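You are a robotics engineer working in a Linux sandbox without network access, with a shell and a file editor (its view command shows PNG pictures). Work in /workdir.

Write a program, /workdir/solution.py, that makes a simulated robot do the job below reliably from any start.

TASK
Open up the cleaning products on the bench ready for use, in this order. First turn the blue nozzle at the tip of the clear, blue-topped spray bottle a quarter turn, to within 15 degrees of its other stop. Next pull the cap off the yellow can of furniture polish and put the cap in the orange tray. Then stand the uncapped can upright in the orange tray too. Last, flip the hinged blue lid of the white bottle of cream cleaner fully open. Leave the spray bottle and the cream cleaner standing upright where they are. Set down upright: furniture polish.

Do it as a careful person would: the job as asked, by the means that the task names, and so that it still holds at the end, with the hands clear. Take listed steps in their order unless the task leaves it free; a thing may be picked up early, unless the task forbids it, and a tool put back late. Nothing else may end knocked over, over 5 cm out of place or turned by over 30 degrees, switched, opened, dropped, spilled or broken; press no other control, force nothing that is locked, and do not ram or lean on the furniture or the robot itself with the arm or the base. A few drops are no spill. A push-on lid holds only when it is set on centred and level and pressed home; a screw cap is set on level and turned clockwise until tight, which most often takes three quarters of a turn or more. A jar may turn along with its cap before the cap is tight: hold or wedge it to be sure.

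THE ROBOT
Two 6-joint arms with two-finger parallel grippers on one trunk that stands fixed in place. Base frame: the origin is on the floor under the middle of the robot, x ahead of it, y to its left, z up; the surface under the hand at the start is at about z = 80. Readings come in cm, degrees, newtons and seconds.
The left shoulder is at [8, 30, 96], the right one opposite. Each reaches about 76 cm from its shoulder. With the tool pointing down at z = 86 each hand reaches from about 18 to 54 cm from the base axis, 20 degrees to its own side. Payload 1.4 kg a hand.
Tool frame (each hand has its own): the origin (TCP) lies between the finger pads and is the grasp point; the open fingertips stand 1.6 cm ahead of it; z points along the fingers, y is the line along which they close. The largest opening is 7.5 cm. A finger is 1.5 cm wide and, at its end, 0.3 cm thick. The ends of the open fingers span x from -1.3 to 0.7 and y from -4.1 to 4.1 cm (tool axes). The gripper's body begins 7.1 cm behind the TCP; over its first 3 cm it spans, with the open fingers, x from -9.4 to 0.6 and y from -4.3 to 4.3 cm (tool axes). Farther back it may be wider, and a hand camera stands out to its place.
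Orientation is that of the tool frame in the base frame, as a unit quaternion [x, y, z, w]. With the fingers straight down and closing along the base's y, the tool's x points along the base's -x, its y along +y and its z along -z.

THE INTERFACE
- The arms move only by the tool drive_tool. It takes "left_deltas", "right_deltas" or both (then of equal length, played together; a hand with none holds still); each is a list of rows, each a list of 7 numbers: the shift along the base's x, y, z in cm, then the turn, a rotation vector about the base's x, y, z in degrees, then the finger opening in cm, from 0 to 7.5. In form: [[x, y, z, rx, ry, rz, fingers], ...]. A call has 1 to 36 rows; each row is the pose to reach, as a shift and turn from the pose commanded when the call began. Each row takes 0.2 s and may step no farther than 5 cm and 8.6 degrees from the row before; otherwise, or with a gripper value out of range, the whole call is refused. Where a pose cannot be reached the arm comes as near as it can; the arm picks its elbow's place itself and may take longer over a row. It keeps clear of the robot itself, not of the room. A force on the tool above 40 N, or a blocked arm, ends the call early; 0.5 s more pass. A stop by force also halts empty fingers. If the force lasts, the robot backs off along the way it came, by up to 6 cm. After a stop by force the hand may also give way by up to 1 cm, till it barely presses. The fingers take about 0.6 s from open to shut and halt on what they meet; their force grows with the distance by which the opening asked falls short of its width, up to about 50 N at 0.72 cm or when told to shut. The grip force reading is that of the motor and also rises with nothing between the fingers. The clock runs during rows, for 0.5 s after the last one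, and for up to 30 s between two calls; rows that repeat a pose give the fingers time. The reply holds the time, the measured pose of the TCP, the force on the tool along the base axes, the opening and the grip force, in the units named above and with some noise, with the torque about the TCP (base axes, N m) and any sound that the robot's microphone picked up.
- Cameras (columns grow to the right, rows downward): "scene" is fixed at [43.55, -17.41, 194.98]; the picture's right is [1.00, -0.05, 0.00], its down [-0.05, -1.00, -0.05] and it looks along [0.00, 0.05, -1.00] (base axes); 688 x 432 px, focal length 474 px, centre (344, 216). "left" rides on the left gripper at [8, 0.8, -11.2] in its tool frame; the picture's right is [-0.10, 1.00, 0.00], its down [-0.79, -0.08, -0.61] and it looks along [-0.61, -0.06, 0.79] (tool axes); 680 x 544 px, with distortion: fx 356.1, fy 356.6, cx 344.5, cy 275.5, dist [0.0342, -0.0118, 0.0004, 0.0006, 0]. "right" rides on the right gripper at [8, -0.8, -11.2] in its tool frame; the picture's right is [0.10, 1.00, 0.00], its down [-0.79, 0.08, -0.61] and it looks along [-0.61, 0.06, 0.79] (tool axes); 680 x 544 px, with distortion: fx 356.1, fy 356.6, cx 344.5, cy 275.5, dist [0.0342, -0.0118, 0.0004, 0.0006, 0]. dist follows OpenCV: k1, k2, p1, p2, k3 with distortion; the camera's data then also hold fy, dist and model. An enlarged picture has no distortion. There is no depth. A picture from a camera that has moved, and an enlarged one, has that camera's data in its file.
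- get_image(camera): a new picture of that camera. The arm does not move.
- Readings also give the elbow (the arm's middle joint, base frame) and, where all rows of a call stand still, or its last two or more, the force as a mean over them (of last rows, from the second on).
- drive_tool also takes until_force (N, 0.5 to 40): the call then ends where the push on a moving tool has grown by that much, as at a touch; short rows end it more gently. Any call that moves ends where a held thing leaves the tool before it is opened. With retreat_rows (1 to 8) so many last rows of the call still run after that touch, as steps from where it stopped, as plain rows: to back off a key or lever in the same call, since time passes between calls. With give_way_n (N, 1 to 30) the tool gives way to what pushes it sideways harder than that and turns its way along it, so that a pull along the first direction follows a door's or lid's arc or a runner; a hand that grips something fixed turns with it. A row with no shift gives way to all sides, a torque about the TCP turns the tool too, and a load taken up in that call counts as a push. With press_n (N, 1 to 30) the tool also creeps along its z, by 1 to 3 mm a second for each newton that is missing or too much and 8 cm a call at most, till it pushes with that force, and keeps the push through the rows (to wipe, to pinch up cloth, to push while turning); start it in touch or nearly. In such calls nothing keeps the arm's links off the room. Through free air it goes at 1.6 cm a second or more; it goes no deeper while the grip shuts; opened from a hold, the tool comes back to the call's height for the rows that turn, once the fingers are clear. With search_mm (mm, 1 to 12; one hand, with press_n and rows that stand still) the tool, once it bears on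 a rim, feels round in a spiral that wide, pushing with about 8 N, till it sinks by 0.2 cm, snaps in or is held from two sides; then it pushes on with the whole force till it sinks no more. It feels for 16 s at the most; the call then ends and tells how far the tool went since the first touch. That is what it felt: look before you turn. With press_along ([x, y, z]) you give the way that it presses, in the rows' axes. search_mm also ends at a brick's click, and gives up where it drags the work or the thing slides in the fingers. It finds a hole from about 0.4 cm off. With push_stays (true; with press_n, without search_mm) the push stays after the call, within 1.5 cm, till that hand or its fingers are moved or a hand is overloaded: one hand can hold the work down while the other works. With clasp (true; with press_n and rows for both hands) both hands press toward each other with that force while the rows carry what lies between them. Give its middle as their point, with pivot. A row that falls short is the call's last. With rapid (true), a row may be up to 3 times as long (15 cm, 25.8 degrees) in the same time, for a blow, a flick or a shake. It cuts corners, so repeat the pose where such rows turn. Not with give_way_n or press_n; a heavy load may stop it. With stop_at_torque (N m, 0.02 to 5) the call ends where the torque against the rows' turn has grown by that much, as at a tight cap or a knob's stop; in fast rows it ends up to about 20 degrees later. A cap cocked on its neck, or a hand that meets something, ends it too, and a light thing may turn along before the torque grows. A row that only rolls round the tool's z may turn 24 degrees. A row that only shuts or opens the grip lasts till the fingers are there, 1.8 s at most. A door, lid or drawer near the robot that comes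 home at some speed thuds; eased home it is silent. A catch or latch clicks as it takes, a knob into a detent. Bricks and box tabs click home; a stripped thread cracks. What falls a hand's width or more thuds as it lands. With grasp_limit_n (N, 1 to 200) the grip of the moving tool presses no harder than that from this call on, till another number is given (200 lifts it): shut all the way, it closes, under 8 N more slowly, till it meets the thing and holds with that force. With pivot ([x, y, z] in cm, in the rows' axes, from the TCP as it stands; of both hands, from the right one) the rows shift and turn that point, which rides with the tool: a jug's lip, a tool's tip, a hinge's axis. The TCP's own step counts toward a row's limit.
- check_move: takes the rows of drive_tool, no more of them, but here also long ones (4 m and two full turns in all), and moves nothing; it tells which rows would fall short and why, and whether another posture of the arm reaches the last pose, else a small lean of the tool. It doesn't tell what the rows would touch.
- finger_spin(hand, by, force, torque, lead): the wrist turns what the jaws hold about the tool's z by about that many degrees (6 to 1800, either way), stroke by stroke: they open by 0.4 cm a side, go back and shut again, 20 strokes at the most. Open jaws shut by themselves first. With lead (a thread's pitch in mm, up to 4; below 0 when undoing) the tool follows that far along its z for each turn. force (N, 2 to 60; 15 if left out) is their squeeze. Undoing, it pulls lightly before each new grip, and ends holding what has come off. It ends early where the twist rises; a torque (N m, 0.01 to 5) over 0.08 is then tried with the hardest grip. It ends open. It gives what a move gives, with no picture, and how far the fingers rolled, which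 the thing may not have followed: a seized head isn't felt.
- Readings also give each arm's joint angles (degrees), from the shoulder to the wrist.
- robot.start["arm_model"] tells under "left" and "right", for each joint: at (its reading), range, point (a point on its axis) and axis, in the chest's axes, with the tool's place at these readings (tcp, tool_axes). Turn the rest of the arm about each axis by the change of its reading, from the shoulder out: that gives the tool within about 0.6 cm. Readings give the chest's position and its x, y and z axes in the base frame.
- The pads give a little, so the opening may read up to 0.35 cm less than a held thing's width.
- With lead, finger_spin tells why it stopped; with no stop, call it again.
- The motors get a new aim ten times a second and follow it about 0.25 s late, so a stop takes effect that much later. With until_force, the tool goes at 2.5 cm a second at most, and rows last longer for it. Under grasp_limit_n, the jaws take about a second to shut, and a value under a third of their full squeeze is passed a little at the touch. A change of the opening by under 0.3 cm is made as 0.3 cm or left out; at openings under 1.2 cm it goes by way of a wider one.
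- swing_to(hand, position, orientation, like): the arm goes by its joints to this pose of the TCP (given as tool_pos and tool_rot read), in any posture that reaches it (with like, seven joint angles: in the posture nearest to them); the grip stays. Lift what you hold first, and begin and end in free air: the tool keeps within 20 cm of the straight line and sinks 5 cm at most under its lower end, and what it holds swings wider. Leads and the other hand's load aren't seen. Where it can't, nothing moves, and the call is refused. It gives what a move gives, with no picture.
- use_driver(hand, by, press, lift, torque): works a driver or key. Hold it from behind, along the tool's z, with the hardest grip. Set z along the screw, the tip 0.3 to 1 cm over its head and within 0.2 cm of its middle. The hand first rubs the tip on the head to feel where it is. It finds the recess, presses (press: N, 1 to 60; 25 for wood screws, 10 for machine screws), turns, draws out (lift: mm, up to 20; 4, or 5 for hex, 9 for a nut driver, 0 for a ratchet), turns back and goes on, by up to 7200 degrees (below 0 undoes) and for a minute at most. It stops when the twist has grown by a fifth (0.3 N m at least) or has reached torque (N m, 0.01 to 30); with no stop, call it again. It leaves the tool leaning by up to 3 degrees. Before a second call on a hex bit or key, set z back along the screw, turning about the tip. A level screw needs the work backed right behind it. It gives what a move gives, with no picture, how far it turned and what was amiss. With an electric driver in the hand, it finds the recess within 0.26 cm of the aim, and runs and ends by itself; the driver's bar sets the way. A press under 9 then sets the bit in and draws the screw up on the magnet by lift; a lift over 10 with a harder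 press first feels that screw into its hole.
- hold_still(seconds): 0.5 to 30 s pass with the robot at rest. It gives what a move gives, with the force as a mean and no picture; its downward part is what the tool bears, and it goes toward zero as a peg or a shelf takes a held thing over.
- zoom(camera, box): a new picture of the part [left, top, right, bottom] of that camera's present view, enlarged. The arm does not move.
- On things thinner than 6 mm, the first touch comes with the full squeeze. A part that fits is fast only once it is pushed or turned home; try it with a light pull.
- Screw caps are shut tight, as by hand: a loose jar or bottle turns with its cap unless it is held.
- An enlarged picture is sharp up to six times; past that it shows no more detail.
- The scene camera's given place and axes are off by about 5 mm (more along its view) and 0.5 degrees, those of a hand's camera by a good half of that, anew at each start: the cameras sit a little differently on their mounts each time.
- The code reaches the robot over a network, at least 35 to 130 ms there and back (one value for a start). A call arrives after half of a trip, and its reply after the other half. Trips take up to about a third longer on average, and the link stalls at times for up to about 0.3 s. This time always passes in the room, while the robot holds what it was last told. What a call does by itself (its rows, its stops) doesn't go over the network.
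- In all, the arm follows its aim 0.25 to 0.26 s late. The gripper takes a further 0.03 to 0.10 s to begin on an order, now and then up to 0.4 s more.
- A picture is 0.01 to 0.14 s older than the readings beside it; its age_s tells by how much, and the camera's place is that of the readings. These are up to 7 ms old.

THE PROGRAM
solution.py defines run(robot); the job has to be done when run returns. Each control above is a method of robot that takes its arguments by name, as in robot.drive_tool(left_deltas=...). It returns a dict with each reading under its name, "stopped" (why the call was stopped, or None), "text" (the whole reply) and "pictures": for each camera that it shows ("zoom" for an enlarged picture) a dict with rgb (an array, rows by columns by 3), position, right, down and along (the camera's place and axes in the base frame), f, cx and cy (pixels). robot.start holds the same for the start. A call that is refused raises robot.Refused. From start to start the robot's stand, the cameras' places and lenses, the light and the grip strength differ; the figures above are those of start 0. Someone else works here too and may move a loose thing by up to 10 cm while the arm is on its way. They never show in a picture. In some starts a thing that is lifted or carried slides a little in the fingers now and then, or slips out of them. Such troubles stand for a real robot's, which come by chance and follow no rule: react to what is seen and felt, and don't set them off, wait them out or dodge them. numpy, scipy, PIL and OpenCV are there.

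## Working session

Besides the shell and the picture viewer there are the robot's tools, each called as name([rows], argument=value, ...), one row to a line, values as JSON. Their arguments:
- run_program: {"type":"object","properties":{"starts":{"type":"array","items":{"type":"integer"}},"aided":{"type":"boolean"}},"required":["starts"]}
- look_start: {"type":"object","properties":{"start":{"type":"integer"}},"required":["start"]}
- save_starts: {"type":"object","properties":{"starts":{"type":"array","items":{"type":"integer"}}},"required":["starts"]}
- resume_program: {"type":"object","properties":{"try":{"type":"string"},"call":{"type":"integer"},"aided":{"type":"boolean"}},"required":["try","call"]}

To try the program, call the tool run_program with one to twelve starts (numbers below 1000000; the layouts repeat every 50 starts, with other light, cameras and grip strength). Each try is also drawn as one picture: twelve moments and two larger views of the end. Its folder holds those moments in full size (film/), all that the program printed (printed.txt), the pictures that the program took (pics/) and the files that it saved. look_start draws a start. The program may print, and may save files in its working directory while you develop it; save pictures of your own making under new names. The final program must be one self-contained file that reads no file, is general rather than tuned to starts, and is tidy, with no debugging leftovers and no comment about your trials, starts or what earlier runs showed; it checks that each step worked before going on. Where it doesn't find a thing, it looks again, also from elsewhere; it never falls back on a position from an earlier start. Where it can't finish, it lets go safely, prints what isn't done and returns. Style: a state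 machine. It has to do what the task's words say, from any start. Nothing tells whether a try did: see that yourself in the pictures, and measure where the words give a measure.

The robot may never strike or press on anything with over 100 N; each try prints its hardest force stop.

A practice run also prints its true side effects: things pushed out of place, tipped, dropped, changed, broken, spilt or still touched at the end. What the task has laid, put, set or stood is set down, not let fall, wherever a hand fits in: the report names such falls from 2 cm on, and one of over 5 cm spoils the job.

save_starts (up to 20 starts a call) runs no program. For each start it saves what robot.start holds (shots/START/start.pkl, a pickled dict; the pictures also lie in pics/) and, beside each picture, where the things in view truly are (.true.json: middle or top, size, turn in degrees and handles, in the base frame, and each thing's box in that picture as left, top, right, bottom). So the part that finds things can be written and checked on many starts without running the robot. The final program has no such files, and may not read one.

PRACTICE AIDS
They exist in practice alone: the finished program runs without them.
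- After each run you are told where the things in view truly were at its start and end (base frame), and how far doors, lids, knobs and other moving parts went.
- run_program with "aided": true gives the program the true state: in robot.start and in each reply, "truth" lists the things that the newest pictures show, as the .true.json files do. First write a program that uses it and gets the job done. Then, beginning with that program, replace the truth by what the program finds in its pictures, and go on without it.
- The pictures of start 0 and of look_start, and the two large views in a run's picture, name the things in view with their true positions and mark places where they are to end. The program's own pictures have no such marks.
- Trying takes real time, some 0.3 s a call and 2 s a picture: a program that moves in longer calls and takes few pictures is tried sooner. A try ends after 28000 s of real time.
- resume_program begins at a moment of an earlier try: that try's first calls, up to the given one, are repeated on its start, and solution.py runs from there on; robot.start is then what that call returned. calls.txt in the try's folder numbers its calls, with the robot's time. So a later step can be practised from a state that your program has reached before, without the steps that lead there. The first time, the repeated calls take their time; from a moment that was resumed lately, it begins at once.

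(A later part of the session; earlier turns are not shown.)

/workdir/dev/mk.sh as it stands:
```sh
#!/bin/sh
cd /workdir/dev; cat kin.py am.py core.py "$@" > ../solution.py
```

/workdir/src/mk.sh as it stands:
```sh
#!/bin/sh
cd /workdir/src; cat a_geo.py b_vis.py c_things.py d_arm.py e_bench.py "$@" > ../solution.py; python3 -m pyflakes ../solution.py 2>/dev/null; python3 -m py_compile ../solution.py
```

```bash
cd /workdir/src; cat f_job.py; cat z_dev.py
```

```text
# ---------------------------------------------------------------- the work on each thing

class Nozzle:
    """Turns the spray bottle's nozzle with the right hand, while the left camera watches it."""
    AIM, GOOD, ENOUGH = 88.0, 83.0, 79.0

    def __init__(self, bench):
        self.bench, self.spray = bench, bench.spray
        self.arm, self.watcher = bench.rig.right, bench.rig.left
        self.angle = 0.0
        self.slip = 0.0      # by how much the nozzle lagged behind the last stroke

    def done(self):
        return self.angle > self.ENOUGH

    def pose(self, pitch, skew, back=0.5, out=0.0):
        """The hand across the nozzle, so far back along the fingers and so far out beyond the tip."""
        axes = turn([0, 0, self.spray.state[5] - 90]) @ turn([0, pitch, 0]) @ tool(skew, 0, -90)
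        return self.spray.place + (0.45 + out) * self.spray.axes[:, 0] - back * axes[:, 2], axes

    def watch(self):
        """Bring the left camera in front of the nozzle."""
        spray, obstacles = self.spray, self.bench.obstacles(self.watcher)

        def pose(aside, distance, pan):
            heading = spray.state[5] + aside
            axes = tool(heading + 180 + pan, 25)
            return spray.place + turn([0, 0, heading]) @ [distance, 0, 1] - axes @ [8, 0, -11.2], axes

        options = [(-abs(aside - 12) / 15 - abs(pan) / 30, pose(aside, distance, pan))
                   for aside, distance, pan in itertools.product(range(-18, 43, 10), (30, 26, 34), (0, 15, -15, 25))]
        choice = choose(options, lambda option: self.bench.rate(self.watcher, [option], obstacles, WIDE_OPEN), 4)
        if choice is None:
            raise Trouble('there is no place to watch the nozzle from')
        self.bench.travel(self.watcher, self.watcher.solve(*choice)[0])

    def read(self):
        """Measure how far the nozzle has turned; its square shows that to within a quarter turn."""
        spray = self.spray
        self.bench.sight(self.watcher, spray)
        view = self.watcher.look(spray.place[None], 1.5)
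        guesses = [np.r_[spray.state[:6], angle] for angle in range(0, 90, 15)]
        state, quality, _ = max((NOZZLE_ALONE.refine(view, guess, guess, [0.2, 0.2, 0.2, 0.1, 0.1, 0.5, 20])
                                 for guess in guesses), key=lambda fit: fit[1])
        if quality < NOZZLE_ALONE.enough:
            raise Trouble('the nozzle is not to be made out')
        self.angle += (state[6] - self.angle + 20) % 90 - 20
        self.slip = np.clip(spray.state[6] - self.angle, 0, 8)
        spray.state[6] = self.angle

    def plan(self):
        """The hand's skew and its first and last pitch for the next stroke."""
        rest = self.AIM - self.angle + self.slip
        obstacles = self.bench.obstacles(self.arm, but=[self.spray])
        pitches, options = np.arange(-18, 55, 4), []
        for skew in (15, 22, 8):
            rates = [self.bench.rate(self.arm, [self.pose(pitch, skew, back, out) for back, out in ((0.5, 0), (1.5, 2), (8, 2))], obstacles, 3)
                     for pitch in pitches]
            for low, high in itertools.combinations(range(len(pitches)), 2):
                stroke, worst = min(rest if rest < 52 else 46, pitches[high] - pitches[low]), min(rates[low:high + 1])
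                if worst > 1.2:
                    merit = stroke / 6 + min(worst, 4) - abs(skew - 15) / 20 - abs(pitches[high] - stroke / 2 - 18) / 40
                    options.append((merit, skew, pitches[high], pitches[high] - stroke))
        if not options:
            raise Trouble('there is no room to grip the nozzle')
        return max(options)[1:]

    def stroke(self):
        bench, arm, spray = self.bench, self.arm, self.spray
        skew, first, last = self.plan()
        arm.grip(3.0, rows=1)
        bench.travel(arm, arm.solve(*self.pose((first + last) / 2, skew, 11, 1))[0])
        bench.sight(arm, spray)
        for back in (8, 3.8):
            arm.settle(*self.pose(first, skew, back), within=0.3)
            bench.resight(arm, spray)
        arm.settle(*self.pose(first, skew), step=1)
        if not 0.9 < arm.grip(0, grasp_limit_n=20) < 1.9:
            raise Trouble('the fingers missed the nozzle')
        for part in np.array_split(np.linspace(first, last, 16)[1:], 3):
            arm.follow([self.pose(pitch, skew) for pitch in part])
        arm.grip(3.0, rows=5)
        for back in (1.5, 9):
            arm.line(*self.pose(last, skew, back, 2), step=1)
        spray.put(np.r_[spray.state[:6], self.angle + first - last], doubt=1.5)

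    def turn(self):
        self.watch()
        self.read()
        for _ in range(5):
            if self.angle > self.GOOD:
                break
            self.stroke()
            self.read()
        if not self.done():
            raise Trouble('the nozzle does not turn')


class Polish:
    """Uncaps the can with both hands, and carries the cap and the can to the tray."""
    BODY, TOP = -7.8, 1.0      # where the can and its cap are gripped, from the cap's middle
    HOVER = 7.2                # how high a load is carried over the tray's floor

    def __init__(self, bench):
        self.bench, self.rig = bench, bench.rig
        self.can, self.cap = bench.can, bench.cap

    @staticmethod
    def pose(thing, grasp, back):
        """The hand so far back from a grasp, which is a height on the thing's axis and tool axes in its frame."""
        height, axes = grasp[0], thing.axes @ grasp[1]
        return thing.place + height * thing.axes[:, 2] - back * axes[:, 2], axes

    def rate(self, arm, thing, grasp, obstacles):
        return self.bench.rate(arm, [self.pose(thing, grasp, back) for back in (0, 5, 10, 13)], obstacles, WIDE_OPEN)

    def approach(self, arm, thing, grasp):
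        arm.grip(WIDE_OPEN, rows=1)
        position, axes = self.pose(thing, grasp, 13)
        self.bench.travel(arm, arm.solve(position + 3 * UP * (position[2] < BENCH + 15), axes)[0])
        self.bench.sight(arm, thing)

    def take(self, arm, thing, grasp, force):
        """Come up to a thing, looking again on the way, and grip it."""
        for back in (9, 5):
            arm.settle(*self.pose(thing, grasp, back), within=0.3)
            self.bench.resight(arm, thing)
        arm.settle(*self.pose(thing, grasp, 0.2), within=0.2, step=1)
        arm.grip(0, grasp_limit_n=force)
        if not arm.grips():
            raise Trouble(f'the fingers missed the {thing.name}')
        arm.note_hold(thing)

    def plan_pull(self):
        """Grasps for a level hand on the can's body and a steep one on its cap that leave both room."""
        left, right = self.rig.arms
        obstacles, options = self.bench.obstacles(right, but=[self.can, left]), []
        for arm, usual, pitch, height in ((right, 55, 3, self.BODY), (left, -55, 45, self.TOP)):
            options.append([])
            for swing in range(-70, 61, 10):
                grasp = height, tool(usual + swing, pitch)
                rate = self.rate(arm, self.can, grasp, obstacles)
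                if rate > 1:
                    spheres = np.vstack([arm.spheres(arm.solve(*self.pose(self.can, grasp, back))[0], 6.5) for back in (0, 5)])
                    options[-1].append((min(rate, 4) / 4 - abs(swing) / 120, spheres, grasp))
        pairs = [(hold[0] + pull[0] + min(room, 2.5), hold[2], pull[2])
                 for hold, pull in itertools.product(*options) if (room := gap(hold[1], pull[1])) > 1]
        if not pairs:
            raise Trouble('there is no room for both hands at the can')
        return max(pairs, key=lambda pair: pair[0])[1:]

    def uncap(self):
        (puller, holder), can = self.rig.arms, self.can
        hold, pull = self.plan_pull()
        self.approach(puller, can, pull)
        self.approach(holder, can, hold)
        self.take(holder, can, hold, 200)
        can.put(can.state, doubt=0.6)
        self.bench.sight(puller, can)
        self.take(puller, can, pull, 40)
        position, axes = puller.pose()
        starts = [(arm, arm.motors(), arm.flex(UP)) for arm in (puller, holder)]
        apart = position[2] - holder.pose()[0][2]
        for force in np.arange(3, 15.0):
            self.rig.drive({arm: [joints + flex * share] * 2
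                            for (arm, joints, flex), share in zip(starts, (force, -min(force - 1, 6)))})
            if puller.pose()[0][2] - holder.pose()[0][2] > apart + 1.5:
                break
        else:
            raise Trouble('the cap does not come off')
        if not puller.grips():
            raise Trouble('the fingers slipped off the cap')
        self.bench.part_can()
        puller.held, holder.held = self.cap, can
        puller.line(position + 6 * UP, axes)
        holder.exert(-0.5 * UP, 3)

    def pick_up(self, thing):
        """Take the can or the cap, however it lies, with a hand that can bring it to the tray."""
        if thing is self.can:
            grasps = [(self.BODY, tool(yaw, 3)) for yaw in range(0, 360, 10)]
        else:
            grasps = [(0.5 * thing.stands, tool(yaw, pitch, roll)) for yaw in range(0, 360, 15)
                      for pitch, roll in itertools.product((-30, 0, 30, 45, 65, 85), (0, 180))]
        if thing is self.cap or not thing.stands:
            grasps = [grasp for grasp in grasps if (thing.axes @ grasp[1])[2, 2] < -0.68]
        obstacles = {arm: self.bench.obstacles(arm, but=[thing]) for arm in self.rig.arms if not arm.held}
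        options = [(min(self.rate(arm, thing, grasp, obstacles[arm]), 3) - 3 * abs((thing.axes @ grasp[1])[2, 1]), arm, grasp)
                   for arm, grasp in itertools.product(obstacles, grasps)]
        for merit, arm, grasp in sorted(options, key=lambda option: -option[0])[:8]:
            hold = -grasp[0] * grasp[1][2], grasp[1].T
            if merit > 0.3 and self.plan_landing(arm, thing, hold, thing.axes @ grasp[1], self.bench.tray_spots()):
                self.approach(arm, thing, grasp)
                self.take(arm, thing, grasp, 200 if thing is self.can else 40)
                arm.held = thing
                return arm
        raise Trouble(f'no hand can bring the {thing.name} to the tray')

    def landing(self, thing, hold, axes, spot, heading, lift=0.0, back=0.0):
        """The hand's pose for resting its load on a spot: the can upright, the cap on an end or on its side."""
        axis = axes @ hold[1][:, 2]
        on_side = thing is self.cap and abs(axis[2]) < 0.7
        wanted = axis * [1, 1, 0] if on_side else UP if thing is self.can else UP * axis[2]
        axes = turn(tilt(axis, wanted)) @ axes
        axes = turn([0, 0, heading - bearing(axes[:, 2] - axes[:, 0])]) @ axes
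        origin = spot + ((CAN_RADIUS if on_side else thing.height) + lift) * UP
        return origin - axes @ hold[0] - back * axes[:, 2], axes

    def plan_landing(self, arm, thing, hold, axes, spots):
        """The best of these spots and the hand's heading there; the cap leaves the near ones to the can."""
        obstacles = self.bench.obstacles(arm, but=[thing])
        others = np.vstack([other.spheres() for other in self.bench.resting(but=[thing])])
        rooms = np.minimum(spots[:, 3], (cdist(spots[:, :2], others[:, :2]) - others[:, 3]).min(1)) - CAN_RADIUS
        distances = np.linalg.norm(spots[:, :2] - self.can.place[:2], axis=1)
        bonuses = np.minimum(rooms, 1.5) * 2 + distances * (0.15 if thing is self.cap else -0.1)
        present = bearing(axes[:, 2] - axes[:, 0])
        options = [(bonuses[k] - abs(heading - present) / 100, (spots[k, :3], heading))
                   for k in np.argsort(-bonuses)[:40] if rooms[k] > 0.6 for heading in range(-105, 106, 15)]

        def rate(option):
            poses = [self.landing(thing, hold, axes, *option, lift, back) for lift, back in ((0, 0), (self.HOVER, 0), (0.5, 4), (1, 9))]
            return self.bench.rate(arm, poses, obstacles, WIDE_OPEN) + 0.5

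        return choose(options, rate, 2.5)

    def play(self, thing):
        """How far a load's lean is left to the camera; the can's label can mimic a lean."""
        return 1.5 if thing is self.can else 8.0

    def check_hold(self, arm):
        """Make sure that the load is still there, and see how it sits in the fingers by now."""
        thing = arm.held
        if not arm.grips():
            raise Trouble(f'the {thing.name} has slipped from the fingers')
        thing.state = arm.carried()
        with contextlib.suppress(Trouble):
            self.bench.sight(arm, thing, 1.0, self.play(thing))
            arm.note_hold(thing)

    def clearance(self, arm):
        """How high the load is above the bench."""
        arm.held.state = arm.carried()
        return arm.held.shape.points(arm.held.state)[:, 2].min() - BENCH - 0.6 * (arm.held is self.can and arm.held.stands)

    def set_down(self, arm, spots):
        bench, thing = self.bench, arm.held
        self.check_hold(arm)
        position, axes = arm.pose()
        rise = self.HOVER - self.clearance(arm)
        if rise > self.HOVER - 1:
            arm.exert(0.9 * thing.weight * UP, 3)
        if rise > 1:
            arm.settle(position + (rise + 0.4) * UP, axes, within=0.8, step=1)
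            self.check_hold(arm)
        choice = self.plan_landing(arm, thing, arm.hold, arm.pose()[1], spots)
        if choice is None:
            raise Trouble(f'there is no room to set the {thing.name} down')

        def pose(lift):
            return self.landing(thing, arm.hold, arm.pose()[1], *choice, lift)

        bench.travel(arm, arm.solve(*pose(self.HOVER), arm.joints())[0], wanted=1.5)
        for lift in (self.HOVER, 1.5):
            arm.settle(*pose(lift), within=0.4, step=1)
            self.check_hold(arm)
        arm.line(*pose(1.0), step=1)
        stalls = 0
        for _ in range(12):
            height = arm.pose()[0][2]
            arm.line(*pose(height - pose(0)[0][2] - 0.6), step=0.3)
            stalls = stalls + 1 if height - arm.pose()[0][2] < 0.2 else 0
            if stalls == 2:
                break
        if stalls < 2 or arm.pose()[0][2] > pose(1.6)[0][2]:
            raise Trouble(f'the {thing.name} does not come to rest on its spot')
        self.release(arm)

    def release(self, arm):
        arm.exert(-0.5 * UP, 3)
        arm.held.state = arm.carried()
        self.withdraw(arm)

    @staticmethod
    def withdraw(arm):
        arm.held = None
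        arm.grip(WIDE_OPEN, rows=5)
        position, axes = arm.pose()
        arm.line(position - 9 * axes[:, 2] + UP, step=1)

    def write_off(self, arm):
        """Draw a hand clear of a load that has slipped from it, and that may stand right below."""
        thing = arm.held
        thing.state, thing.lost = thing.stances[0][0] + np.r_[arm.carried()[:2], np.zeros(5)], True
        self.withdraw(arm)

    def stow(self, thing):
        """Set the can or the cap down in the tray, and see that it stays as it was set."""
        arm = next((arm for arm in self.rig.arms if arm.held is thing), None) or self.pick_up(thing)
        self.set_down(arm, self.bench.tray_spots())
        self.bench.sight(arm, thing, 1.0, self.play(thing))

    def put_back(self, arm):
        """Rid a hand of its load on the bench."""
        if self.clearance(arm) < 0.8:
            self.release(arm)
        else:
            self.set_down(arm, self.bench.bench_spots())


class Lid:
    """Flips the cream cleaner's lid up by its lip with one fingertip, then pushes it over to its stop."""
    SHUT, GOOD, ENOUGH = 15.0, 148.5, 144.0
    ANGLES = (0, 25, 50, 75, 100, 125, 150)

    def __init__(self, bench):
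        self.bench, self.cream, self.arm = bench, bench.cream, bench.rig.right
        self.touched = False

    def done(self):
        return self.cream.state is not None and self.cream.state[6] > self.ENOUGH

    def pose(self, x, z, pitch=0.0):
        """The hand with its lower fingertip at this point of the lid's plane of swing."""
        heading = self.cream.state[5]
        axes = tool(heading, pitch, -90)
        return self.cream.place + turn([0, 0, heading]) @ [x, 0, z] - axes @ [0, self.arm.opening / 2, 1.6], axes

    def inside(self, angle, back=0.0):
        """The hand with its fingertips in the lid as it stands at this angle."""
        x, _, z = LID_HINGE + turn([0, angle, 0]) @ [-np.interp(angle, (10, 60), (3.6, 2.6)), 0, -0.5]
        return self.pose(x - back, z, np.interp(angle, (30, 80), (0, 30)))

    def lift(self):
        """Take the strain slowly and the rest at once, so that the catch gives before the bottle rises."""
        arm = self.arm
        for x in (-8, -4):
            arm.settle(*self.pose(x, -0.9), within=0.3)
            self.bench.resight(arm, self.cream)
        arm.settle(*self.pose(-2.7, -0.95), step=1)
        self.touched = True
        arm.line(*self.pose(-1.7, -0.95), step=0.4)
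        hooked, flex = arm.trace([self.pose(-1.7, -0.2)])[0] - arm.offset, arm.flex(UP)
        height = arm.pose()[0][2]
        arm.rig.drive({arm: [hooked + flex * force for force in (0, 1, 2, 3, 3.5)]})
        if arm.pose()[0][2] < height + 2:
            arm.rig.drive({arm: [hooked + flex * 8] * 3}, rapid=True)
        if arm.pose()[0][2] < height + 2:
            raise Trouble('the lid does not come up')
        arm.rub = np.zeros(6)
        arm.line(arm.pose()[0] - 5 * arm.pose()[1][:, 2])
        self.cream.put(self.cream.state, doubt=1.0)

    def look(self):
        self.arm.settle(*self.pose(-6, 1.5, 10), within=0.4)
        self.bench.sight(self.arm, self.cream, 1.0, 1.2, self.ANGLES)
        return self.cream.state[6]

    def push(self, start, end):
        arm = self.arm
        arm.grip(0.0, rows=1)
        arm.settle(*self.inside(start, back=3), within=0.25)
        arm.line(*self.inside(start), step=0.7)
        arm.follow([self.inside(angle) for angle in np.arange(start + 5, end + 1, 5)])
        arm.follow([self.inside(angle) for angle in np.arange(end - 8, 95, -8)])
        arm.line(*self.inside(95, back=4), step=1)

    def flip(self):
        bench, arm = self.bench, self.arm
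        arm.grip(4.0, rows=1)
        bench.travel(arm, arm.solve(*self.pose(-13, -0.9))[0])
        bench.sight(arm, self.cream, angles=self.ANGLES if self.touched else None)
        if self.cream.state[6] < self.SHUT:
            self.lift()
        angle = self.look()
        for end in (165, 172, 179):
            if not self.SHUT < angle < self.GOOD:
                break
            self.push(min(angle - 12, 70), end)
            angle = self.look()
        if not self.done():
            raise Trouble(f'the lid stands at {angle:.0f} degrees')

# dev only
import pickle, builtins
np.set_printoptions(suppress=True, linewidth=200)
DEV = dict(log=[], truth={}, fits=[])
_out = open('out.txt', 'w')
def print(*a):
    _out.write(' '.join(str(x) for x in a) + '\n'); _out.flush()
def _note(r):
    for t in r.get('truth', []): DEV['truth'][t['name']] = t
def tr(fresh=True):
    if 'rig' not in DEV: return
    rig = DEV['rig']
    if 'truth' not in rig.robot.start: return
    if fresh: rig.picture('scene')
    T = DEV['truth']
    old = DEV.get('shown', {}); DEV['shown'] = {n: str(T[n].get('centre')) + str(T[n].get('now')) for n in T}
    print('   T', *[f"{s}={T[n].get('centre')}/{T[n].get('now', T[n].get('tilt'))}" for s, n in (('noz', 'blue nozzle'), ('trig', 'blue trigger'), ('spr', 'blue-topped spray bottle'), ('can', 'furniture polish can'), ('cap', 'lid'), ('flip', 'cream cleaner flip lid'), ('cream', 'cream cleaner'), ('tray', 'plastic tray')) if n in T and s != 'trig' and DEV['shown'][n] != old.get(n)])
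def watch(arm, thing):
    arm.look(thing.place[None], 5); tr(False)
_pic = Rig.picture
def picture(self, camera, box=None):
    DEV['rig'] = self
    v = _pic(self, camera, box); _note(self.readings); DEV['n'] = DEV.get('n', 0) + 1; v.camera = camera; v.n = DEV['n']
    return v
Rig.picture = picture
_fit = Shape.fit
def fit(self, view, guesses, radius, spread, prior=None):
    outs = _fit(self, view, guesses, radius, spread, prior); out = outs[0]
    name = [k for k, v in globals().items() if v is self][0]
    k = len(DEV['fits'])
    DEV['fits'].append(dict(name=name, prior=prior, view=dict(view.__dict__, rgb=view.rgb.astype(np.float16)), guesses=guesses, radius=radius, spread=spread, out=out, truth=dict(DEV['truth'])))
    print(f'  fit{k}', name, view.camera, 'q %.2f' % out[1], out[0].round(2), *([] if prior is None else ['d', (out[0] - prior).round(2)]))
    im = view.rgb.clip(0, 255).astype(np.uint8); a, b, t, n = self.contour(view, out[0]); P = self.points(out[0])
    for u in view.pixel(P[a] + t * (P[b] - P[a])): cv2.circle(im, (int(u[0] * 16 - 8), int(u[1] * 16 - 8)), 16, (0, 255, 0), -1, cv2.LINE_AA, 4)
    cv2.imwrite(f'fit{k:02d}.jpg', im[..., ::-1])
    return outs
Shape.fit = fit
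_refine = NOZZLE_ALONE.refine
def refine(view, state, prior, spread):
    if state[6] == 0:
        tr(); DEV['fits'].append(dict(name='NOZZLE_ALONE', prior=prior, view=dict(view.__dict__, rgb=view.rgb.astype(np.float16)), spread=spread, truth=dict(DEV['truth'])))
    return _refine(view, state, prior, spread)
NOZZLE_ALONE.refine = refine
_cal = Arm.calibrate
def calibrate(self, thing, state, covariance):
    o = _cal(self, thing, state, covariance); print('     cal', self.offset.round(1), self.shift.round(1), '->', o.round(2)); return o
Arm.calibrate = calibrate
_settle = Arm.settle
def settle(self, position, axes, *a, **k):
    n = DEV.get('calls', 0); _settle(self, position, axes, *a, **k); print('  settle', DEV['calls'] - n, (self.pose()[0] - position).round(2))
Arm.settle = settle
def _wrap(cls, name, show, truth=False):
    f = getattr(cls, name)
    def g(self, *a, **k):
        r = f(self, *a, **k); print(' ', name, show(self, r, *a))
        if truth: tr()
        return r
    setattr(cls, name, g)
_wrap(Nozzle, 'read', lambda s, r: f"{s.angle:.1f}({DEV['truth'].get('blue nozzle', {}).get('now')})")
_wrap(Nozzle, 'plan', lambda s, r: np.round(r, 1))
_wrap(Polish, 'plan_pull', lambda s, r: [round(bearing(g[1][:, 2])) for g in r])
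_wrap(Polish, 'plan_landing', lambda s, r, *a: r)
_wrap(Polish, 'check_hold', lambda s, r, arm: arm.held.state.round(1), True)
_wrap(Polish, 'release', lambda s, r, arm: '', True)
_wrap(Lid, 'look', lambda s, r: round(r, 1), True)
_drive = Rig.drive
def drive(self, commands, **o):
    DEV['calls'] = DEV.get('calls', 0) + 1; DEV['rig'] = self
    try: _drive(self, commands, **o)
    finally:
        t = self.readings['text']
        for a in commands:
            L = np.linalg.norm(a.nominal.pose(a.command)[0] - a.read_pose()[0])
            if L > 2.9 and a.held: print('  LEAD', a.side, round(L, 2))
        for w in ('sound', 'heard', 'click', 'thud', 'short'):
            if self.readings['stopped']: print('  STOPPED', self.readings['stopped']); break
            if w in t: print('  SAID', [l for l in t.split('\n') if w in l]); break
Rig.drive = drive
def save():
    pickle.dump(DEV['fits'], open('fits.pkl', 'wb'))
_run = run
def run(robot):
    try: _run(robot)
    except Exception:
        import traceback; print(traceback.format_exc())
    save()
```

```bash
cd /workdir/src; ./mk.sh f_job.py g_main.py z_dev.py; cat ../dev/brief.py; ls ../
```

```text
import sys,re,glob,subprocess
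n=int(sys.argv[1]) if len(sys.argv)>1 else 1
for d in subprocess.check_output(['/workdir/dev/last.sh',str(n)],text=True).split():
    L=open(d+'/out.txt').read().split('\n'); out=[]
    for l in L:
        if l.startswith('STATE'):
            if 'SURVEY' not in l and 'PREPARE' not in l: out.append('|'+l[6:])
        elif l.startswith('  read') or l.startswith('  look'): out.append(l.split()[1])
        elif l.startswith('align') and 'True' not in l: out.append('ALIGNFAIL')
        elif l.startswith(('Could','Not','The','Trace','  File','  STOPPED','  SAID','DEV')) or 'Error' in l:
            if 'pop' not in l: out.append('<'+l.strip()[:130]+'>')
    q={}
    for l in L:
        m=re.match(r'  fit\d+ (\w+) (left|right) q (\S+) .* d ',l)
        if m: q[m[1]]=min(q.get(m[1],1),float(m[3]))
    print(d.split('/')[-1],' '.join(out),'minq',' '.join(f'{k[:6]}:{v}' for k,v in q.items()))
    lead=[float(l.split()[2]) for l in L if l.startswith('  LEAD')]
    if lead: print('    leads',len(lead),max(lead))
__pycache__
dev
mont.py
pics
runs
shots
solution.py
src
start0
tab.py
```

run_program(starts=[505,511,517,523,529,531,547,552], aided=true)

```text
start 505: the program ran to its end; ended at 300 s after 271 calls; force stops 0; side effects: none; picture: runs/037_start505/film.png
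truly, at the start (base frame, cm): blue nozzle middle [60.0, -9.6, 106.4], turned to 0.0 degrees (shut 0.0, open 90.0); furniture polish can middle [47.0, 1.0, 89.7], turned -90.0 degrees; tray top [53.0, 20.0, 80.4], turned 0.0 degrees; cream cleaner flip lid middle [57.0, -39.0, 101.0], turned to -0.0 degrees (shut 0.0, open 150.0); plastic tray middle [53.0, 20.0, 82.6], turned 0.0 degrees; cream cleaner middle [57.0, -39.0, 90.3], turned -90.0 degrees; checked cloth middle [58.4, 21.0, 80.7], its own corners [[64.6, 27.7, 80.9], [64.2, 28.0, 81.0], [64.4, 26.2, 81.3], [63.9, 26.1, 81.3]], 26% lying open; blue-topped spray bottle middle [60.0, -15.0, 90.7], turned -90.0 degrees; spray head middle [60.0, -14.8, 94.1], turned -90.0 degrees; lid middle [47.0, 1.0, 99.0], turned -90.0 degrees; blue trigger middle [60.0, -9.5, 102.8], turned to -0.0 degrees (shut 0.0, open 30.0); top drawer middle [64.0, 37.0, 68.6], slid to 0.0 (shut 0.0, open 47.5); second drawer middle [64.0, 37.0, 56.4], slid to 0.0 (shut 0.0, open 47.5); sponge middle [84.0, -31.0, 81.6]
truly, at the end (base frame, cm): blue nozzle middle [60.4, -9.2, 106.4], turned to 90.0 degrees (shut 0.0, open 90.0); furniture polish can middle [46.5, 16.5, 90.1], turned -80.0 degrees; cream cleaner flip lid middle [60.1, -39.0, 101.4], turned to 150.0 degrees (shut 0.0, open 150.0); cream cleaner middle [56.2, -39.0, 90.3], turned -90.0 degrees; lid middle [48.0, 22.8, 83.0], turned -90.0 degrees; spray head middle [60.1, -14.3, 94.1], turned -94.0 degrees; plastic tray middle [53.0, 20.0, 82.6], turned 0.0 degrees
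truly, parts that move: blue nozzle turns from 0 (shut) to 90 (open) degrees: 0 at the start, 0 to 90 on the way, 90 at the end; cream cleaner flip lid turns from 0 (shut) to 150 (open) degrees: -0 at the start, -0 to 150 on the way, 150 at the end; blue trigger turns from 0 (shut) to 30 (open) degrees: -0 at the start, -0 to -0 on the way, -0 at the end; top drawer slides from 0 (shut) to 475 (open) mm: 0 at the start, 0 to 0 on the way, 0 at the end; second drawer slides from 0 (shut) to 475 (open) mm: 0 at the start, 0 to 0 on the way, 0 at the end; kitchen cleaner trigger turns from 0 (shut) to 20 (open) degrees: -0 at the start, -0 to -0 on the way, -0 at the end

start 511: the program ran to its end; ended at 251 s after 228 calls; force stops 0; side effects: none; picture: runs/037_start511/film.png
truly, at the start (base frame, cm): blue nozzle middle [65.0, -9.6, 106.4], turned to 0.0 degrees (shut 0.0, open 90.0); furniture polish can middle [52.0, 1.0, 89.7], turned -90.0 degrees; tray top [58.0, 20.0, 80.4], turned 0.0 degrees; cream cleaner flip lid middle [62.0, -39.0, 101.0], turned to -0.0 degrees (shut 0.0, open 150.0); plastic tray middle [58.0, 20.0, 82.6], turned 0.0 degrees; cream cleaner middle [62.0, -39.0, 90.3], turned -90.0 degrees; checked cloth middle [63.4, 21.0, 80.7], its own corners [[69.6, 27.7, 80.9], [69.2, 28.0, 81.0], [69.4, 26.2, 81.3], [68.9, 26.1, 81.3]], 26% lying open; blue-topped spray bottle middle [65.0, -15.0, 90.7], turned -90.0 degrees; lid middle [52.0, 1.0, 99.0], turned -90.0 degrees; spray head middle [65.0, -14.8, 94.1], turned -90.0 degrees; blue trigger middle [65.0, -9.5, 102.8], turned to -0.0 degrees (shut 0.0, open 30.0); top drawer middle [69.0, 37.0, 68.6], slid to 0.0 (shut 0.0, open 47.5); second drawer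 middle [69.0, 37.0, 56.4], slid to 0.0 (shut 0.0, open 47.5)
truly, at the end (base frame, cm): blue nozzle middle [65.0, -9.5, 106.4], turned to 83.4 degrees (shut 0.0, open 90.0); furniture polish can middle [52.5, 16.6, 90.1], turned -69.0 degrees; tray top [58.0, 20.0, 80.4], turned 0.0 degrees; cream cleaner flip lid middle [65.8, -39.0, 101.4], turned to 150.0 degrees (shut 0.0, open 150.0); cream cleaner middle [61.9, -39.0, 90.3], turned -90.0 degrees; lid middle [52.8, 23.4, 83.0], turned -110.0 degrees; spray head middle [65.0, -14.6, 94.1], turned -91.0 degrees
truly, parts that move: blue nozzle turns from 0 (shut) to 90 (open) degrees: 0 at the start, 0 to 83.4 on the way, 83.4 at the end; cream cleaner flip lid turns from 0 (shut) to 150 (open) degrees: -0 at the start, -0 to 150 on the way, 150 at the end; blue trigger turns from 0 (shut) to 30 (open) degrees: -0 at the start, -0 to -0 on the way, -0 at the end; top drawer slides from 0 (shut) to 475 (open) mm: 0 at the start, 0 to 0 on the way, 0 at the end; second drawer slides from 0 (shut) to 475 (open) mm: 0 at the start, 0 to 0 on the way, 0 at the end; kitchen cleaner trigger turns from 0 (shut) to 20 (open) degrees: -0 at the start, -0 to -0 on the way, -0 at the end

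start 517: the program ran to its end; ended at 271 s after 265 calls; force stops 0; side effects: none; picture: runs/037_start517/film.png
truly, at the start (base frame, cm): blue nozzle middle [55.0, -4.6, 106.4], turned to 0.0 degrees (shut 0.0, open 90.0); furniture polish can middle [42.0, 6.0, 89.7], turned -90.0 degrees; tray top [48.0, 25.0, 80.4], turned 0.0 degrees; cream cleaner flip lid middle [52.0, -34.0, 101.0], turned to -0.0 degrees (shut 0.0, open 150.0); plastic tray middle [48.0, 25.0, 82.6], turned 0.0 degrees; cream cleaner middle [52.0, -34.0, 90.3], turned -90.0 degrees; checked cloth middle [53.4, 26.0, 80.7], its own corners [[59.6, 32.7, 80.9], [59.2, 33.0, 81.0], [59.4, 31.2, 81.3], [58.9, 31.1, 81.3]], 26% lying open; blue-topped spray bottle middle [55.0, -10.0, 90.7], turned -90.0 degrees; lid middle [42.0, 6.0, 99.0], turned -90.0 degrees; spray head middle [55.0, -9.8, 94.1], turned -90.0 degrees; blue trigger middle [55.0, -4.5, 102.8], turned to -0.0 degrees (shut 0.0, open 30.0); sponge middle [79.0, -26.0, 81.6]; nail brush middle [80.0, -39.0, 81.7], turned -20.0 degrees; measuring jug middle [82.5, 20.0, 87.2], turned 110.0 degrees
truly, at the end (base frame, cm): blue nozzle middle [55.4, -4.3, 106.4], turned to 89.6 degrees (shut 0.0, open 90.0); furniture polish can middle [43.6, 20.1, 90.1], turned -93.0 degrees; tray top [48.0, 25.0, 80.4], turned 0.0 degrees; cream cleaner flip lid middle [55.7, -34.0, 101.4], turned to 150.0 degrees (shut 0.0, open 150.0); cream cleaner middle [51.8, -34.0, 90.3], turned -90.0 degrees; lid middle [43.2, 27.7, 83.0], turned -46.0 degrees; spray head middle [55.1, -9.4, 94.1], turned -94.0 degrees; plastic tray middle [48.0, 25.0, 82.6], turned 0.0 degrees; checked cloth middle [53.4, 26.0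, 80.7], its own corners [[59.6, 32.7, 80.9], [59.2, 33.0, 81.0], [59.4, 31.2, 81.3], [58.9, 31.1, 81.3]], 26% lying open; blue-topped spray bottle middle [55.1, -9.6, 90.7], turned -94.0 degrees; blue trigger middle [55.4, -4.2, 102.8], turned to -0.0 degrees (shut 0.0, open 30.0)
truly, parts that move: blue nozzle turns from 0 (shut) to 90 (open) degrees: 0 at the start, 0 to 89.6 on the way, 89.6 at the end; cream cleaner flip lid turns from 0 (shut) to 150 (open) degrees: -0 at the start, -0 to 150 on the way, 150 at the end; blue trigger turns from 0 (shut) to 30 (open) degrees: -0 at the start, -0 to -0 on the way, -0 at the end; kitchen cleaner trigger turns from 0 (shut) to 20 (open) degrees: -0 at the start, -0 to -0 on the way, -0 at the end

start 523: the program ran to its end; ended at 274 s after 249 calls; force stops 0; side effects: none; picture: runs/037_start523/film.png
truly, at the start (base frame, cm): blue nozzle middle [65.0, -4.6, 106.4], turned to 0.0 degrees (shut 0.0, open 90.0); furniture polish can middle [52.0, 6.0, 89.7], turned -90.0 degrees; tray top [58.0, 25.0, 80.4], turned 0.0 degrees; cream cleaner flip lid middle [62.0, -34.0, 101.0], turned to -0.0 degrees (shut 0.0, open 150.0); plastic tray middle [58.0, 25.0, 82.6], turned 0.0 degrees; cream cleaner middle [62.0, -34.0, 90.3], turned -90.0 degrees; checked cloth middle [63.4, 26.0, 80.7], its own corners [[69.6, 32.7, 80.9], [69.2, 33.0, 81.0], [69.4, 31.2, 81.3], [68.9, 31.1, 81.3]], 26% lying open; lid middle [52.0, 6.0, 99.0], turned -90.0 degrees; blue-topped spray bottle middle [65.0, -10.0, 90.7], turned -90.0 degrees; spray head middle [65.0, -9.8, 94.1], turned -90.0 degrees; top drawer middle [69.0, 42.0, 68.6], slid to 0.0 (shut 0.0, open 47.5); blue trigger middle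 [65.0, -4.5, 102.8], turned to -0.0 degrees (shut 0.0, open 30.0)
truly, at the end (base frame, cm): blue nozzle middle [64.8, -4.5, 106.4], turned to 83.7 degrees (shut 0.0, open 90.0); furniture polish can middle [52.3, 21.3, 90.1], turned -70.0 degrees; tray top [58.0, 25.0, 80.4], turned 0.0 degrees; cream cleaner flip lid middle [65.3, -34.0, 101.4], turned to 150.0 degrees (shut 0.0, open 150.0); cream cleaner middle [61.4, -34.0, 90.3], turned -90.0 degrees; lid middle [53.2, 28.7, 83.0], turned -110.0 degrees
truly, parts that move: blue nozzle turns from 0 (shut) to 90 (open) degrees: 0 at the start, 0 to 83.7 on the way, 83.7 at the end; cream cleaner flip lid turns from 0 (shut) to 150 (open) degrees: -0 at the start, -0 to 150 on the way, 150 at the end; top drawer slides from 0 (shut) to 475 (open) mm: 0 at the start, 0 to 0 on the way, 0 at the end; blue trigger turns from 0 (shut) to 30 (open) degrees: -0 at the start, -0 to -0 on the way, -0 at the end; second drawer slides from 0 (shut) to 475 (open) mm: 0 at the start, 0 to 0 on the way, 0 at the end; third drawer slides from 0 (shut) to 475 (open) mm: 0 at the start, 0 to 0 on the way, 0 at the end; kitchen cleaner trigger turns from 0 (shut) to 20 (open) degrees: -0 at the start, -0 to -0 on the way, -0 at the end

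start 529: the program ran to its end; ended at 246 s after 232 calls; force stops 0; side effects: none; picture: runs/037_start529/film.png
truly, at the start (base frame, cm): blue nozzle middle [60.0, -4.6, 106.4], turned to 0.0 degrees (shut 0.0, open 90.0); furniture polish can middle [47.0, 6.0, 89.7], turned -90.0 degrees; tray top [53.0, 25.0, 80.4], turned 0.0 degrees; cream cleaner flip lid middle [57.0, -34.0, 101.0], turned to -0.0 degrees (shut 0.0, open 150.0); plastic tray middle [53.0, 25.0, 82.6], turned 0.0 degrees; cream cleaner middle [57.0, -34.0, 90.3], turned -90.0 degrees; checked cloth middle [58.4, 26.0, 80.7], its own corners [[64.6, 32.7, 80.9], [64.2, 33.0, 81.0], [64.4, 31.2, 81.3], [63.9, 31.1, 81.3]], 26% lying open; lid middle [47.0, 6.0, 99.0], turned -90.0 degrees; blue-topped spray bottle middle [60.0, -10.0, 90.7], turned -90.0 degrees; spray head middle [60.0, -9.8, 94.1], turned -90.0 degrees; blue trigger middle [60.0, -4.5, 102.8], turned to -0.0 degrees (shut 0.0, open 30.0); second drawer middle [64.0, 42.0, 56.4], slid to 0.0 (shut 0.0, open 47.5); sponge middle [84.0, -26.0, 81.6]
truly, at the end (base frame, cm): blue nozzle middle [60.9, -4.1, 106.4], turned to 83.6 degrees (shut 0.0, open 90.0); furniture polish can middle [46.5, 21.4, 90.1], turned -80.0 degrees; tray top [53.3, 25.0, 80.4], turned 0.0 degrees; cream cleaner flip lid middle [59.5, -34.0, 101.4], turned to 150.0 degrees (shut 0.0, open 150.0); cream cleaner middle [55.6, -34.0, 90.3], turned -90.0 degrees; lid middle [47.7, 27.6, 83.0], turned -46.0 degrees; plastic tray middle [53.3, 25.0, 82.6], turned 0.0 degrees; spray head middle [60.2, -9.2, 94.1], turned -98.0 degrees
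truly, parts that move: blue nozzle turns from 0 (shut) to 90 (open) degrees: 0 at the start, 0 to 83.6 on the way, 83.6 at the end; cream cleaner flip lid turns from 0 (shut) to 150 (open) degrees: -0 at the start, -0 to 150 on the way, 150 at the end; blue trigger turns from 0 (shut) to 30 (open) degrees: -0 at the start, -0 to -0 on the way, -0 at the end; second drawer slides from 0 (shut) to 475 (open) mm: 0 at the start, 0 to 0 on the way, 0 at the end

start 531: the program ran to its end; ended at 345 s after 376 calls; force stops 0; side effects: polish tipped; tray was pushed out of place; picture: runs/037_start531/film.png
truly, at the start (base frame, cm): blue nozzle middle [65.0, 0.4, 106.4], turned to 0.0 degrees (shut 0.0, open 90.0); furniture polish can middle [52.0, 11.0, 89.7], turned -90.0 degrees; tray top [58.0, 30.0, 80.4], turned 0.0 degrees; cream cleaner flip lid middle [62.0, -29.0, 101.0], turned to -0.0 degrees (shut 0.0, open 150.0); plastic tray middle [58.0, 30.0, 82.6], turned 0.0 degrees; cream cleaner middle [62.0, -29.0, 90.3], turned -90.0 degrees; lid middle [52.0, 11.0, 99.0], turned -90.0 degrees; checked cloth middle [63.4, 31.0, 80.7], its own corners [[69.6, 37.7, 80.9], [69.2, 38.0, 81.0], [69.4, 36.2, 81.3], [68.9, 36.1, 81.3]], 26% lying open; blue-topped spray bottle middle [65.0, -5.0, 90.7], turned -90.0 degrees; top drawer middle [69.0, 47.0, 68.6], slid to 0.0 (shut 0.0, open 47.5); spray head middle [65.0, -4.8, 94.1], turned -90.0 degrees; blue trigger middle [65.0, 0.5, 102.8], turned to -0.0 degrees (shut 0.0, open 30.0)
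truly, at the end (base frame, cm): blue nozzle middle [64.7, 0.6, 106.4], turned to 84.6 degrees (shut 0.0, open 90.0); furniture polish can middle [50.6, 15.8, 82.9], turned -4.0 degrees; tray top [59.6, 38.2, 80.4], turned -16.0 degrees; cream cleaner flip lid middle [62.0, -29.0, 101.0], turned to -0.0 degrees (shut 0.0, open 150.0); lid middle [56.2, 43.0, 83.0], turned -124.0 degrees; cream cleaner middle [62.0, -29.0, 90.3], turned -90.0 degrees; plastic tray middle [59.6, 38.2, 82.6], turned -16.0 degrees
truly, parts that move: blue nozzle turns from 0 (shut) to 90 (open) degrees: 0 at the start, 0 to 84.6 on the way, 84.6 at the end; cream cleaner flip lid turns from 0 (shut) to 150 (open) degrees: -0 at the start, -0 to -0 on the way, -0 at the end; top drawer slides from 0 (shut) to 475 (open) mm: 0 at the start, 0 to 0 on the way, 0 at the end; blue trigger turns from 0 (shut) to 30 (open) degrees: -0 at the start, -0 to -0 on the way, -0 at the end; second drawer slides from 0 (shut) to 475 (open) mm: 0 at the start, 0 to 0 on the way, 0 at the end

start 547: the program ran to its end; ended at 256 s after 257 calls; force stops 0; side effects: none; picture: runs/037_start547/film.png
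truly, at the start (base frame, cm): blue nozzle middle [55.0, 0.4, 106.4], turned to 0.0 degrees (shut 0.0, open 90.0); furniture polish can middle [42.0, 11.0, 89.7], turned -90.0 degrees; tray top [48.0, 30.0, 80.4], turned 0.0 degrees; cream cleaner flip lid middle [52.0, -29.0, 101.0], turned to -0.0 degrees (shut 0.0, open 150.0); plastic tray middle [48.0, 30.0, 82.6], turned 0.0 degrees; checked cloth middle [53.4, 31.0, 80.7], its own corners [[59.6, 37.7, 80.9], [59.2, 38.0, 81.0], [59.4, 36.2, 81.3], [58.9, 36.1, 81.3]], 26% lying open; cream cleaner middle [52.0, -29.0, 90.3], turned -90.0 degrees; lid middle [42.0, 11.0, 99.0], turned -90.0 degrees; blue-topped spray bottle middle [55.0, -5.0, 90.7], turned -90.0 degrees; blue trigger middle [55.0, 0.5, 102.8], turned to -0.0 degrees (shut 0.0, open 30.0); spray head middle [55.0, -4.8, 94.1], turned -90.0 degrees; second drawer middle [59.0, 47.0, 56.4], slid to 0.0 (shut 0.0, open 47.5); measuring jug middle [82.5, 25.0, 87.2], turned 110.0 degrees
truly, at the end (base frame, cm): blue nozzle middle [55.0, 0.6, 106.4], turned to 82.8 degrees (shut 0.0, open 90.0); furniture polish can middle [42.4, 25.0, 90.1], turned -95.0 degrees; tray top [48.0, 30.0, 80.4], turned 0.0 degrees; cream cleaner flip lid middle [55.8, -29.0, 101.4], turned to 150.0 degrees (shut 0.0, open 150.0); cream cleaner middle [51.8, -29.0, 90.3], turned -90.0 degrees; lid middle [42.6, 31.7, 83.0], turned -60.0 degrees; plastic tray middle [48.0, 30.0, 82.6], turned 0.0 degrees; checked cloth middle [53.4, 31.0, 80.7], its own corners [[59.6, 37.7, 80.9], [59.2, 38.0, 81.0], [59.4, 36.2, 81.3], [58.9, 36.1, 81.3]], 26% lying open
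truly, parts that move: blue nozzle turns from 0 (shut) to 90 (open) degrees: 0 at the start, 0 to 82.8 on the way, 82.8 at the end; cream cleaner flip lid turns from 0 (shut) to 150 (open) degrees: -0 at the start, -0 to 150 on the way, 150 at the end; blue trigger turns from 0 (shut) to 30 (open) degrees: -0 at the start, -0 to -0 on the way, -0 at the end; second drawer slides from 0 (shut) to 475 (open) mm: 0 at the start, 0 to 0 on the way, 0 at the end; kitchen cleaner trigger turns from 0 (shut) to 20 (open) degrees: -0 at the start, -0 to -0 on the way, -0 at the end

start 552: the program ran to its end; ended at 279 s after 256 calls; force stops 0; side effects: none; picture: runs/037_start552/film.png
truly, at the start (base frame, cm): blue nozzle middle [55.0, -4.6, 106.4], turned to 0.0 degrees (shut 0.0, open 90.0); furniture polish can middle [42.0, 6.0, 89.7], turned -90.0 degrees; tray top [48.0, 25.0, 80.4], turned 0.0 degrees; cream cleaner flip lid middle [52.0, -34.0, 101.0], turned to -0.0 degrees (shut 0.0, open 150.0); plastic tray middle [48.0, 25.0, 82.6], turned 0.0 degrees; cream cleaner middle [52.0, -34.0, 90.3], turned -90.0 degrees; checked cloth middle [53.4, 26.0, 80.7], its own corners [[59.6, 32.7, 80.9], [59.2, 33.0, 81.0], [59.4, 31.2, 81.3], [58.9, 31.1, 81.3]], 26% lying open; blue-topped spray bottle middle [55.0, -10.0, 90.7], turned -90.0 degrees; lid middle [42.0, 6.0, 99.0], turned -90.0 degrees; spray head middle [55.0, -9.8, 94.1], turned -90.0 degrees; blue trigger middle [55.0, -4.5, 102.8], turned to -0.0 degrees (shut 0.0, open 30.0); sponge middle [79.0, -26.0, 81.6]; nail brush middle [80.0, -39.0, 81.7], turned -20.0 degrees; measuring jug middle [82.5, 20.0, 87.2], turned 110.0 degrees
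truly, at the end (base frame, cm): blue nozzle middle [54.8, -4.3, 106.4], turned to 89.9 degrees (shut 0.0, open 90.0); furniture polish can middle [43.4, 19.6, 90.1], turned -94.0 degrees; tray top [48.3, 25.0, 80.4], turned 0.0 degrees; cream cleaner flip lid middle [55.8, -34.0, 101.4], turned to 150.0 degrees (shut 0.0, open 150.0); cream cleaner middle [51.8, -34.0, 90.3], turned -90.0 degrees; lid middle [42.3, 26.6, 83.0], turned -61.0 degrees; spray head middle [55.0, -9.4, 94.1], turned -88.0 degrees; plastic tray middle [48.3, 25.0, 82.6], turned 0.0 degrees; checked cloth middle [53.7, 26.0, 80.7], its own corners [[59.9, 32.6, 80.9], [59.5, 32.9, 81.0], [59.8, 31.2, 81.3], [59.3, 31.0, 81.3]], 26% lying open; blue trigger middle [54.8, -4.2, 102.8], turned to -0.0 degrees (shut 0.0, open 30.0); blue-topped spray bottle middle [55.0, -9.7, 90.7], turned -88.0 degrees
truly, parts that move: blue nozzle turns from 0 (shut) to 90 (open) degrees: 0 at the start, 0 to 89.9 on the way, 89.9 at the end; cream cleaner flip lid turns from 0 (shut) to 150 (open) degrees: -0 at the start, -0 to 150 on the way, 150 at the end; blue trigger turns from 0 (shut) to 30 (open) degrees: -0 at the start, -0 to -0 on the way, -0 at the end; kitchen cleaner trigger turns from 0 (shut) to 20 (open) degrees: -0 at the start, -0 to -0 on the way, -0 at the end
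```

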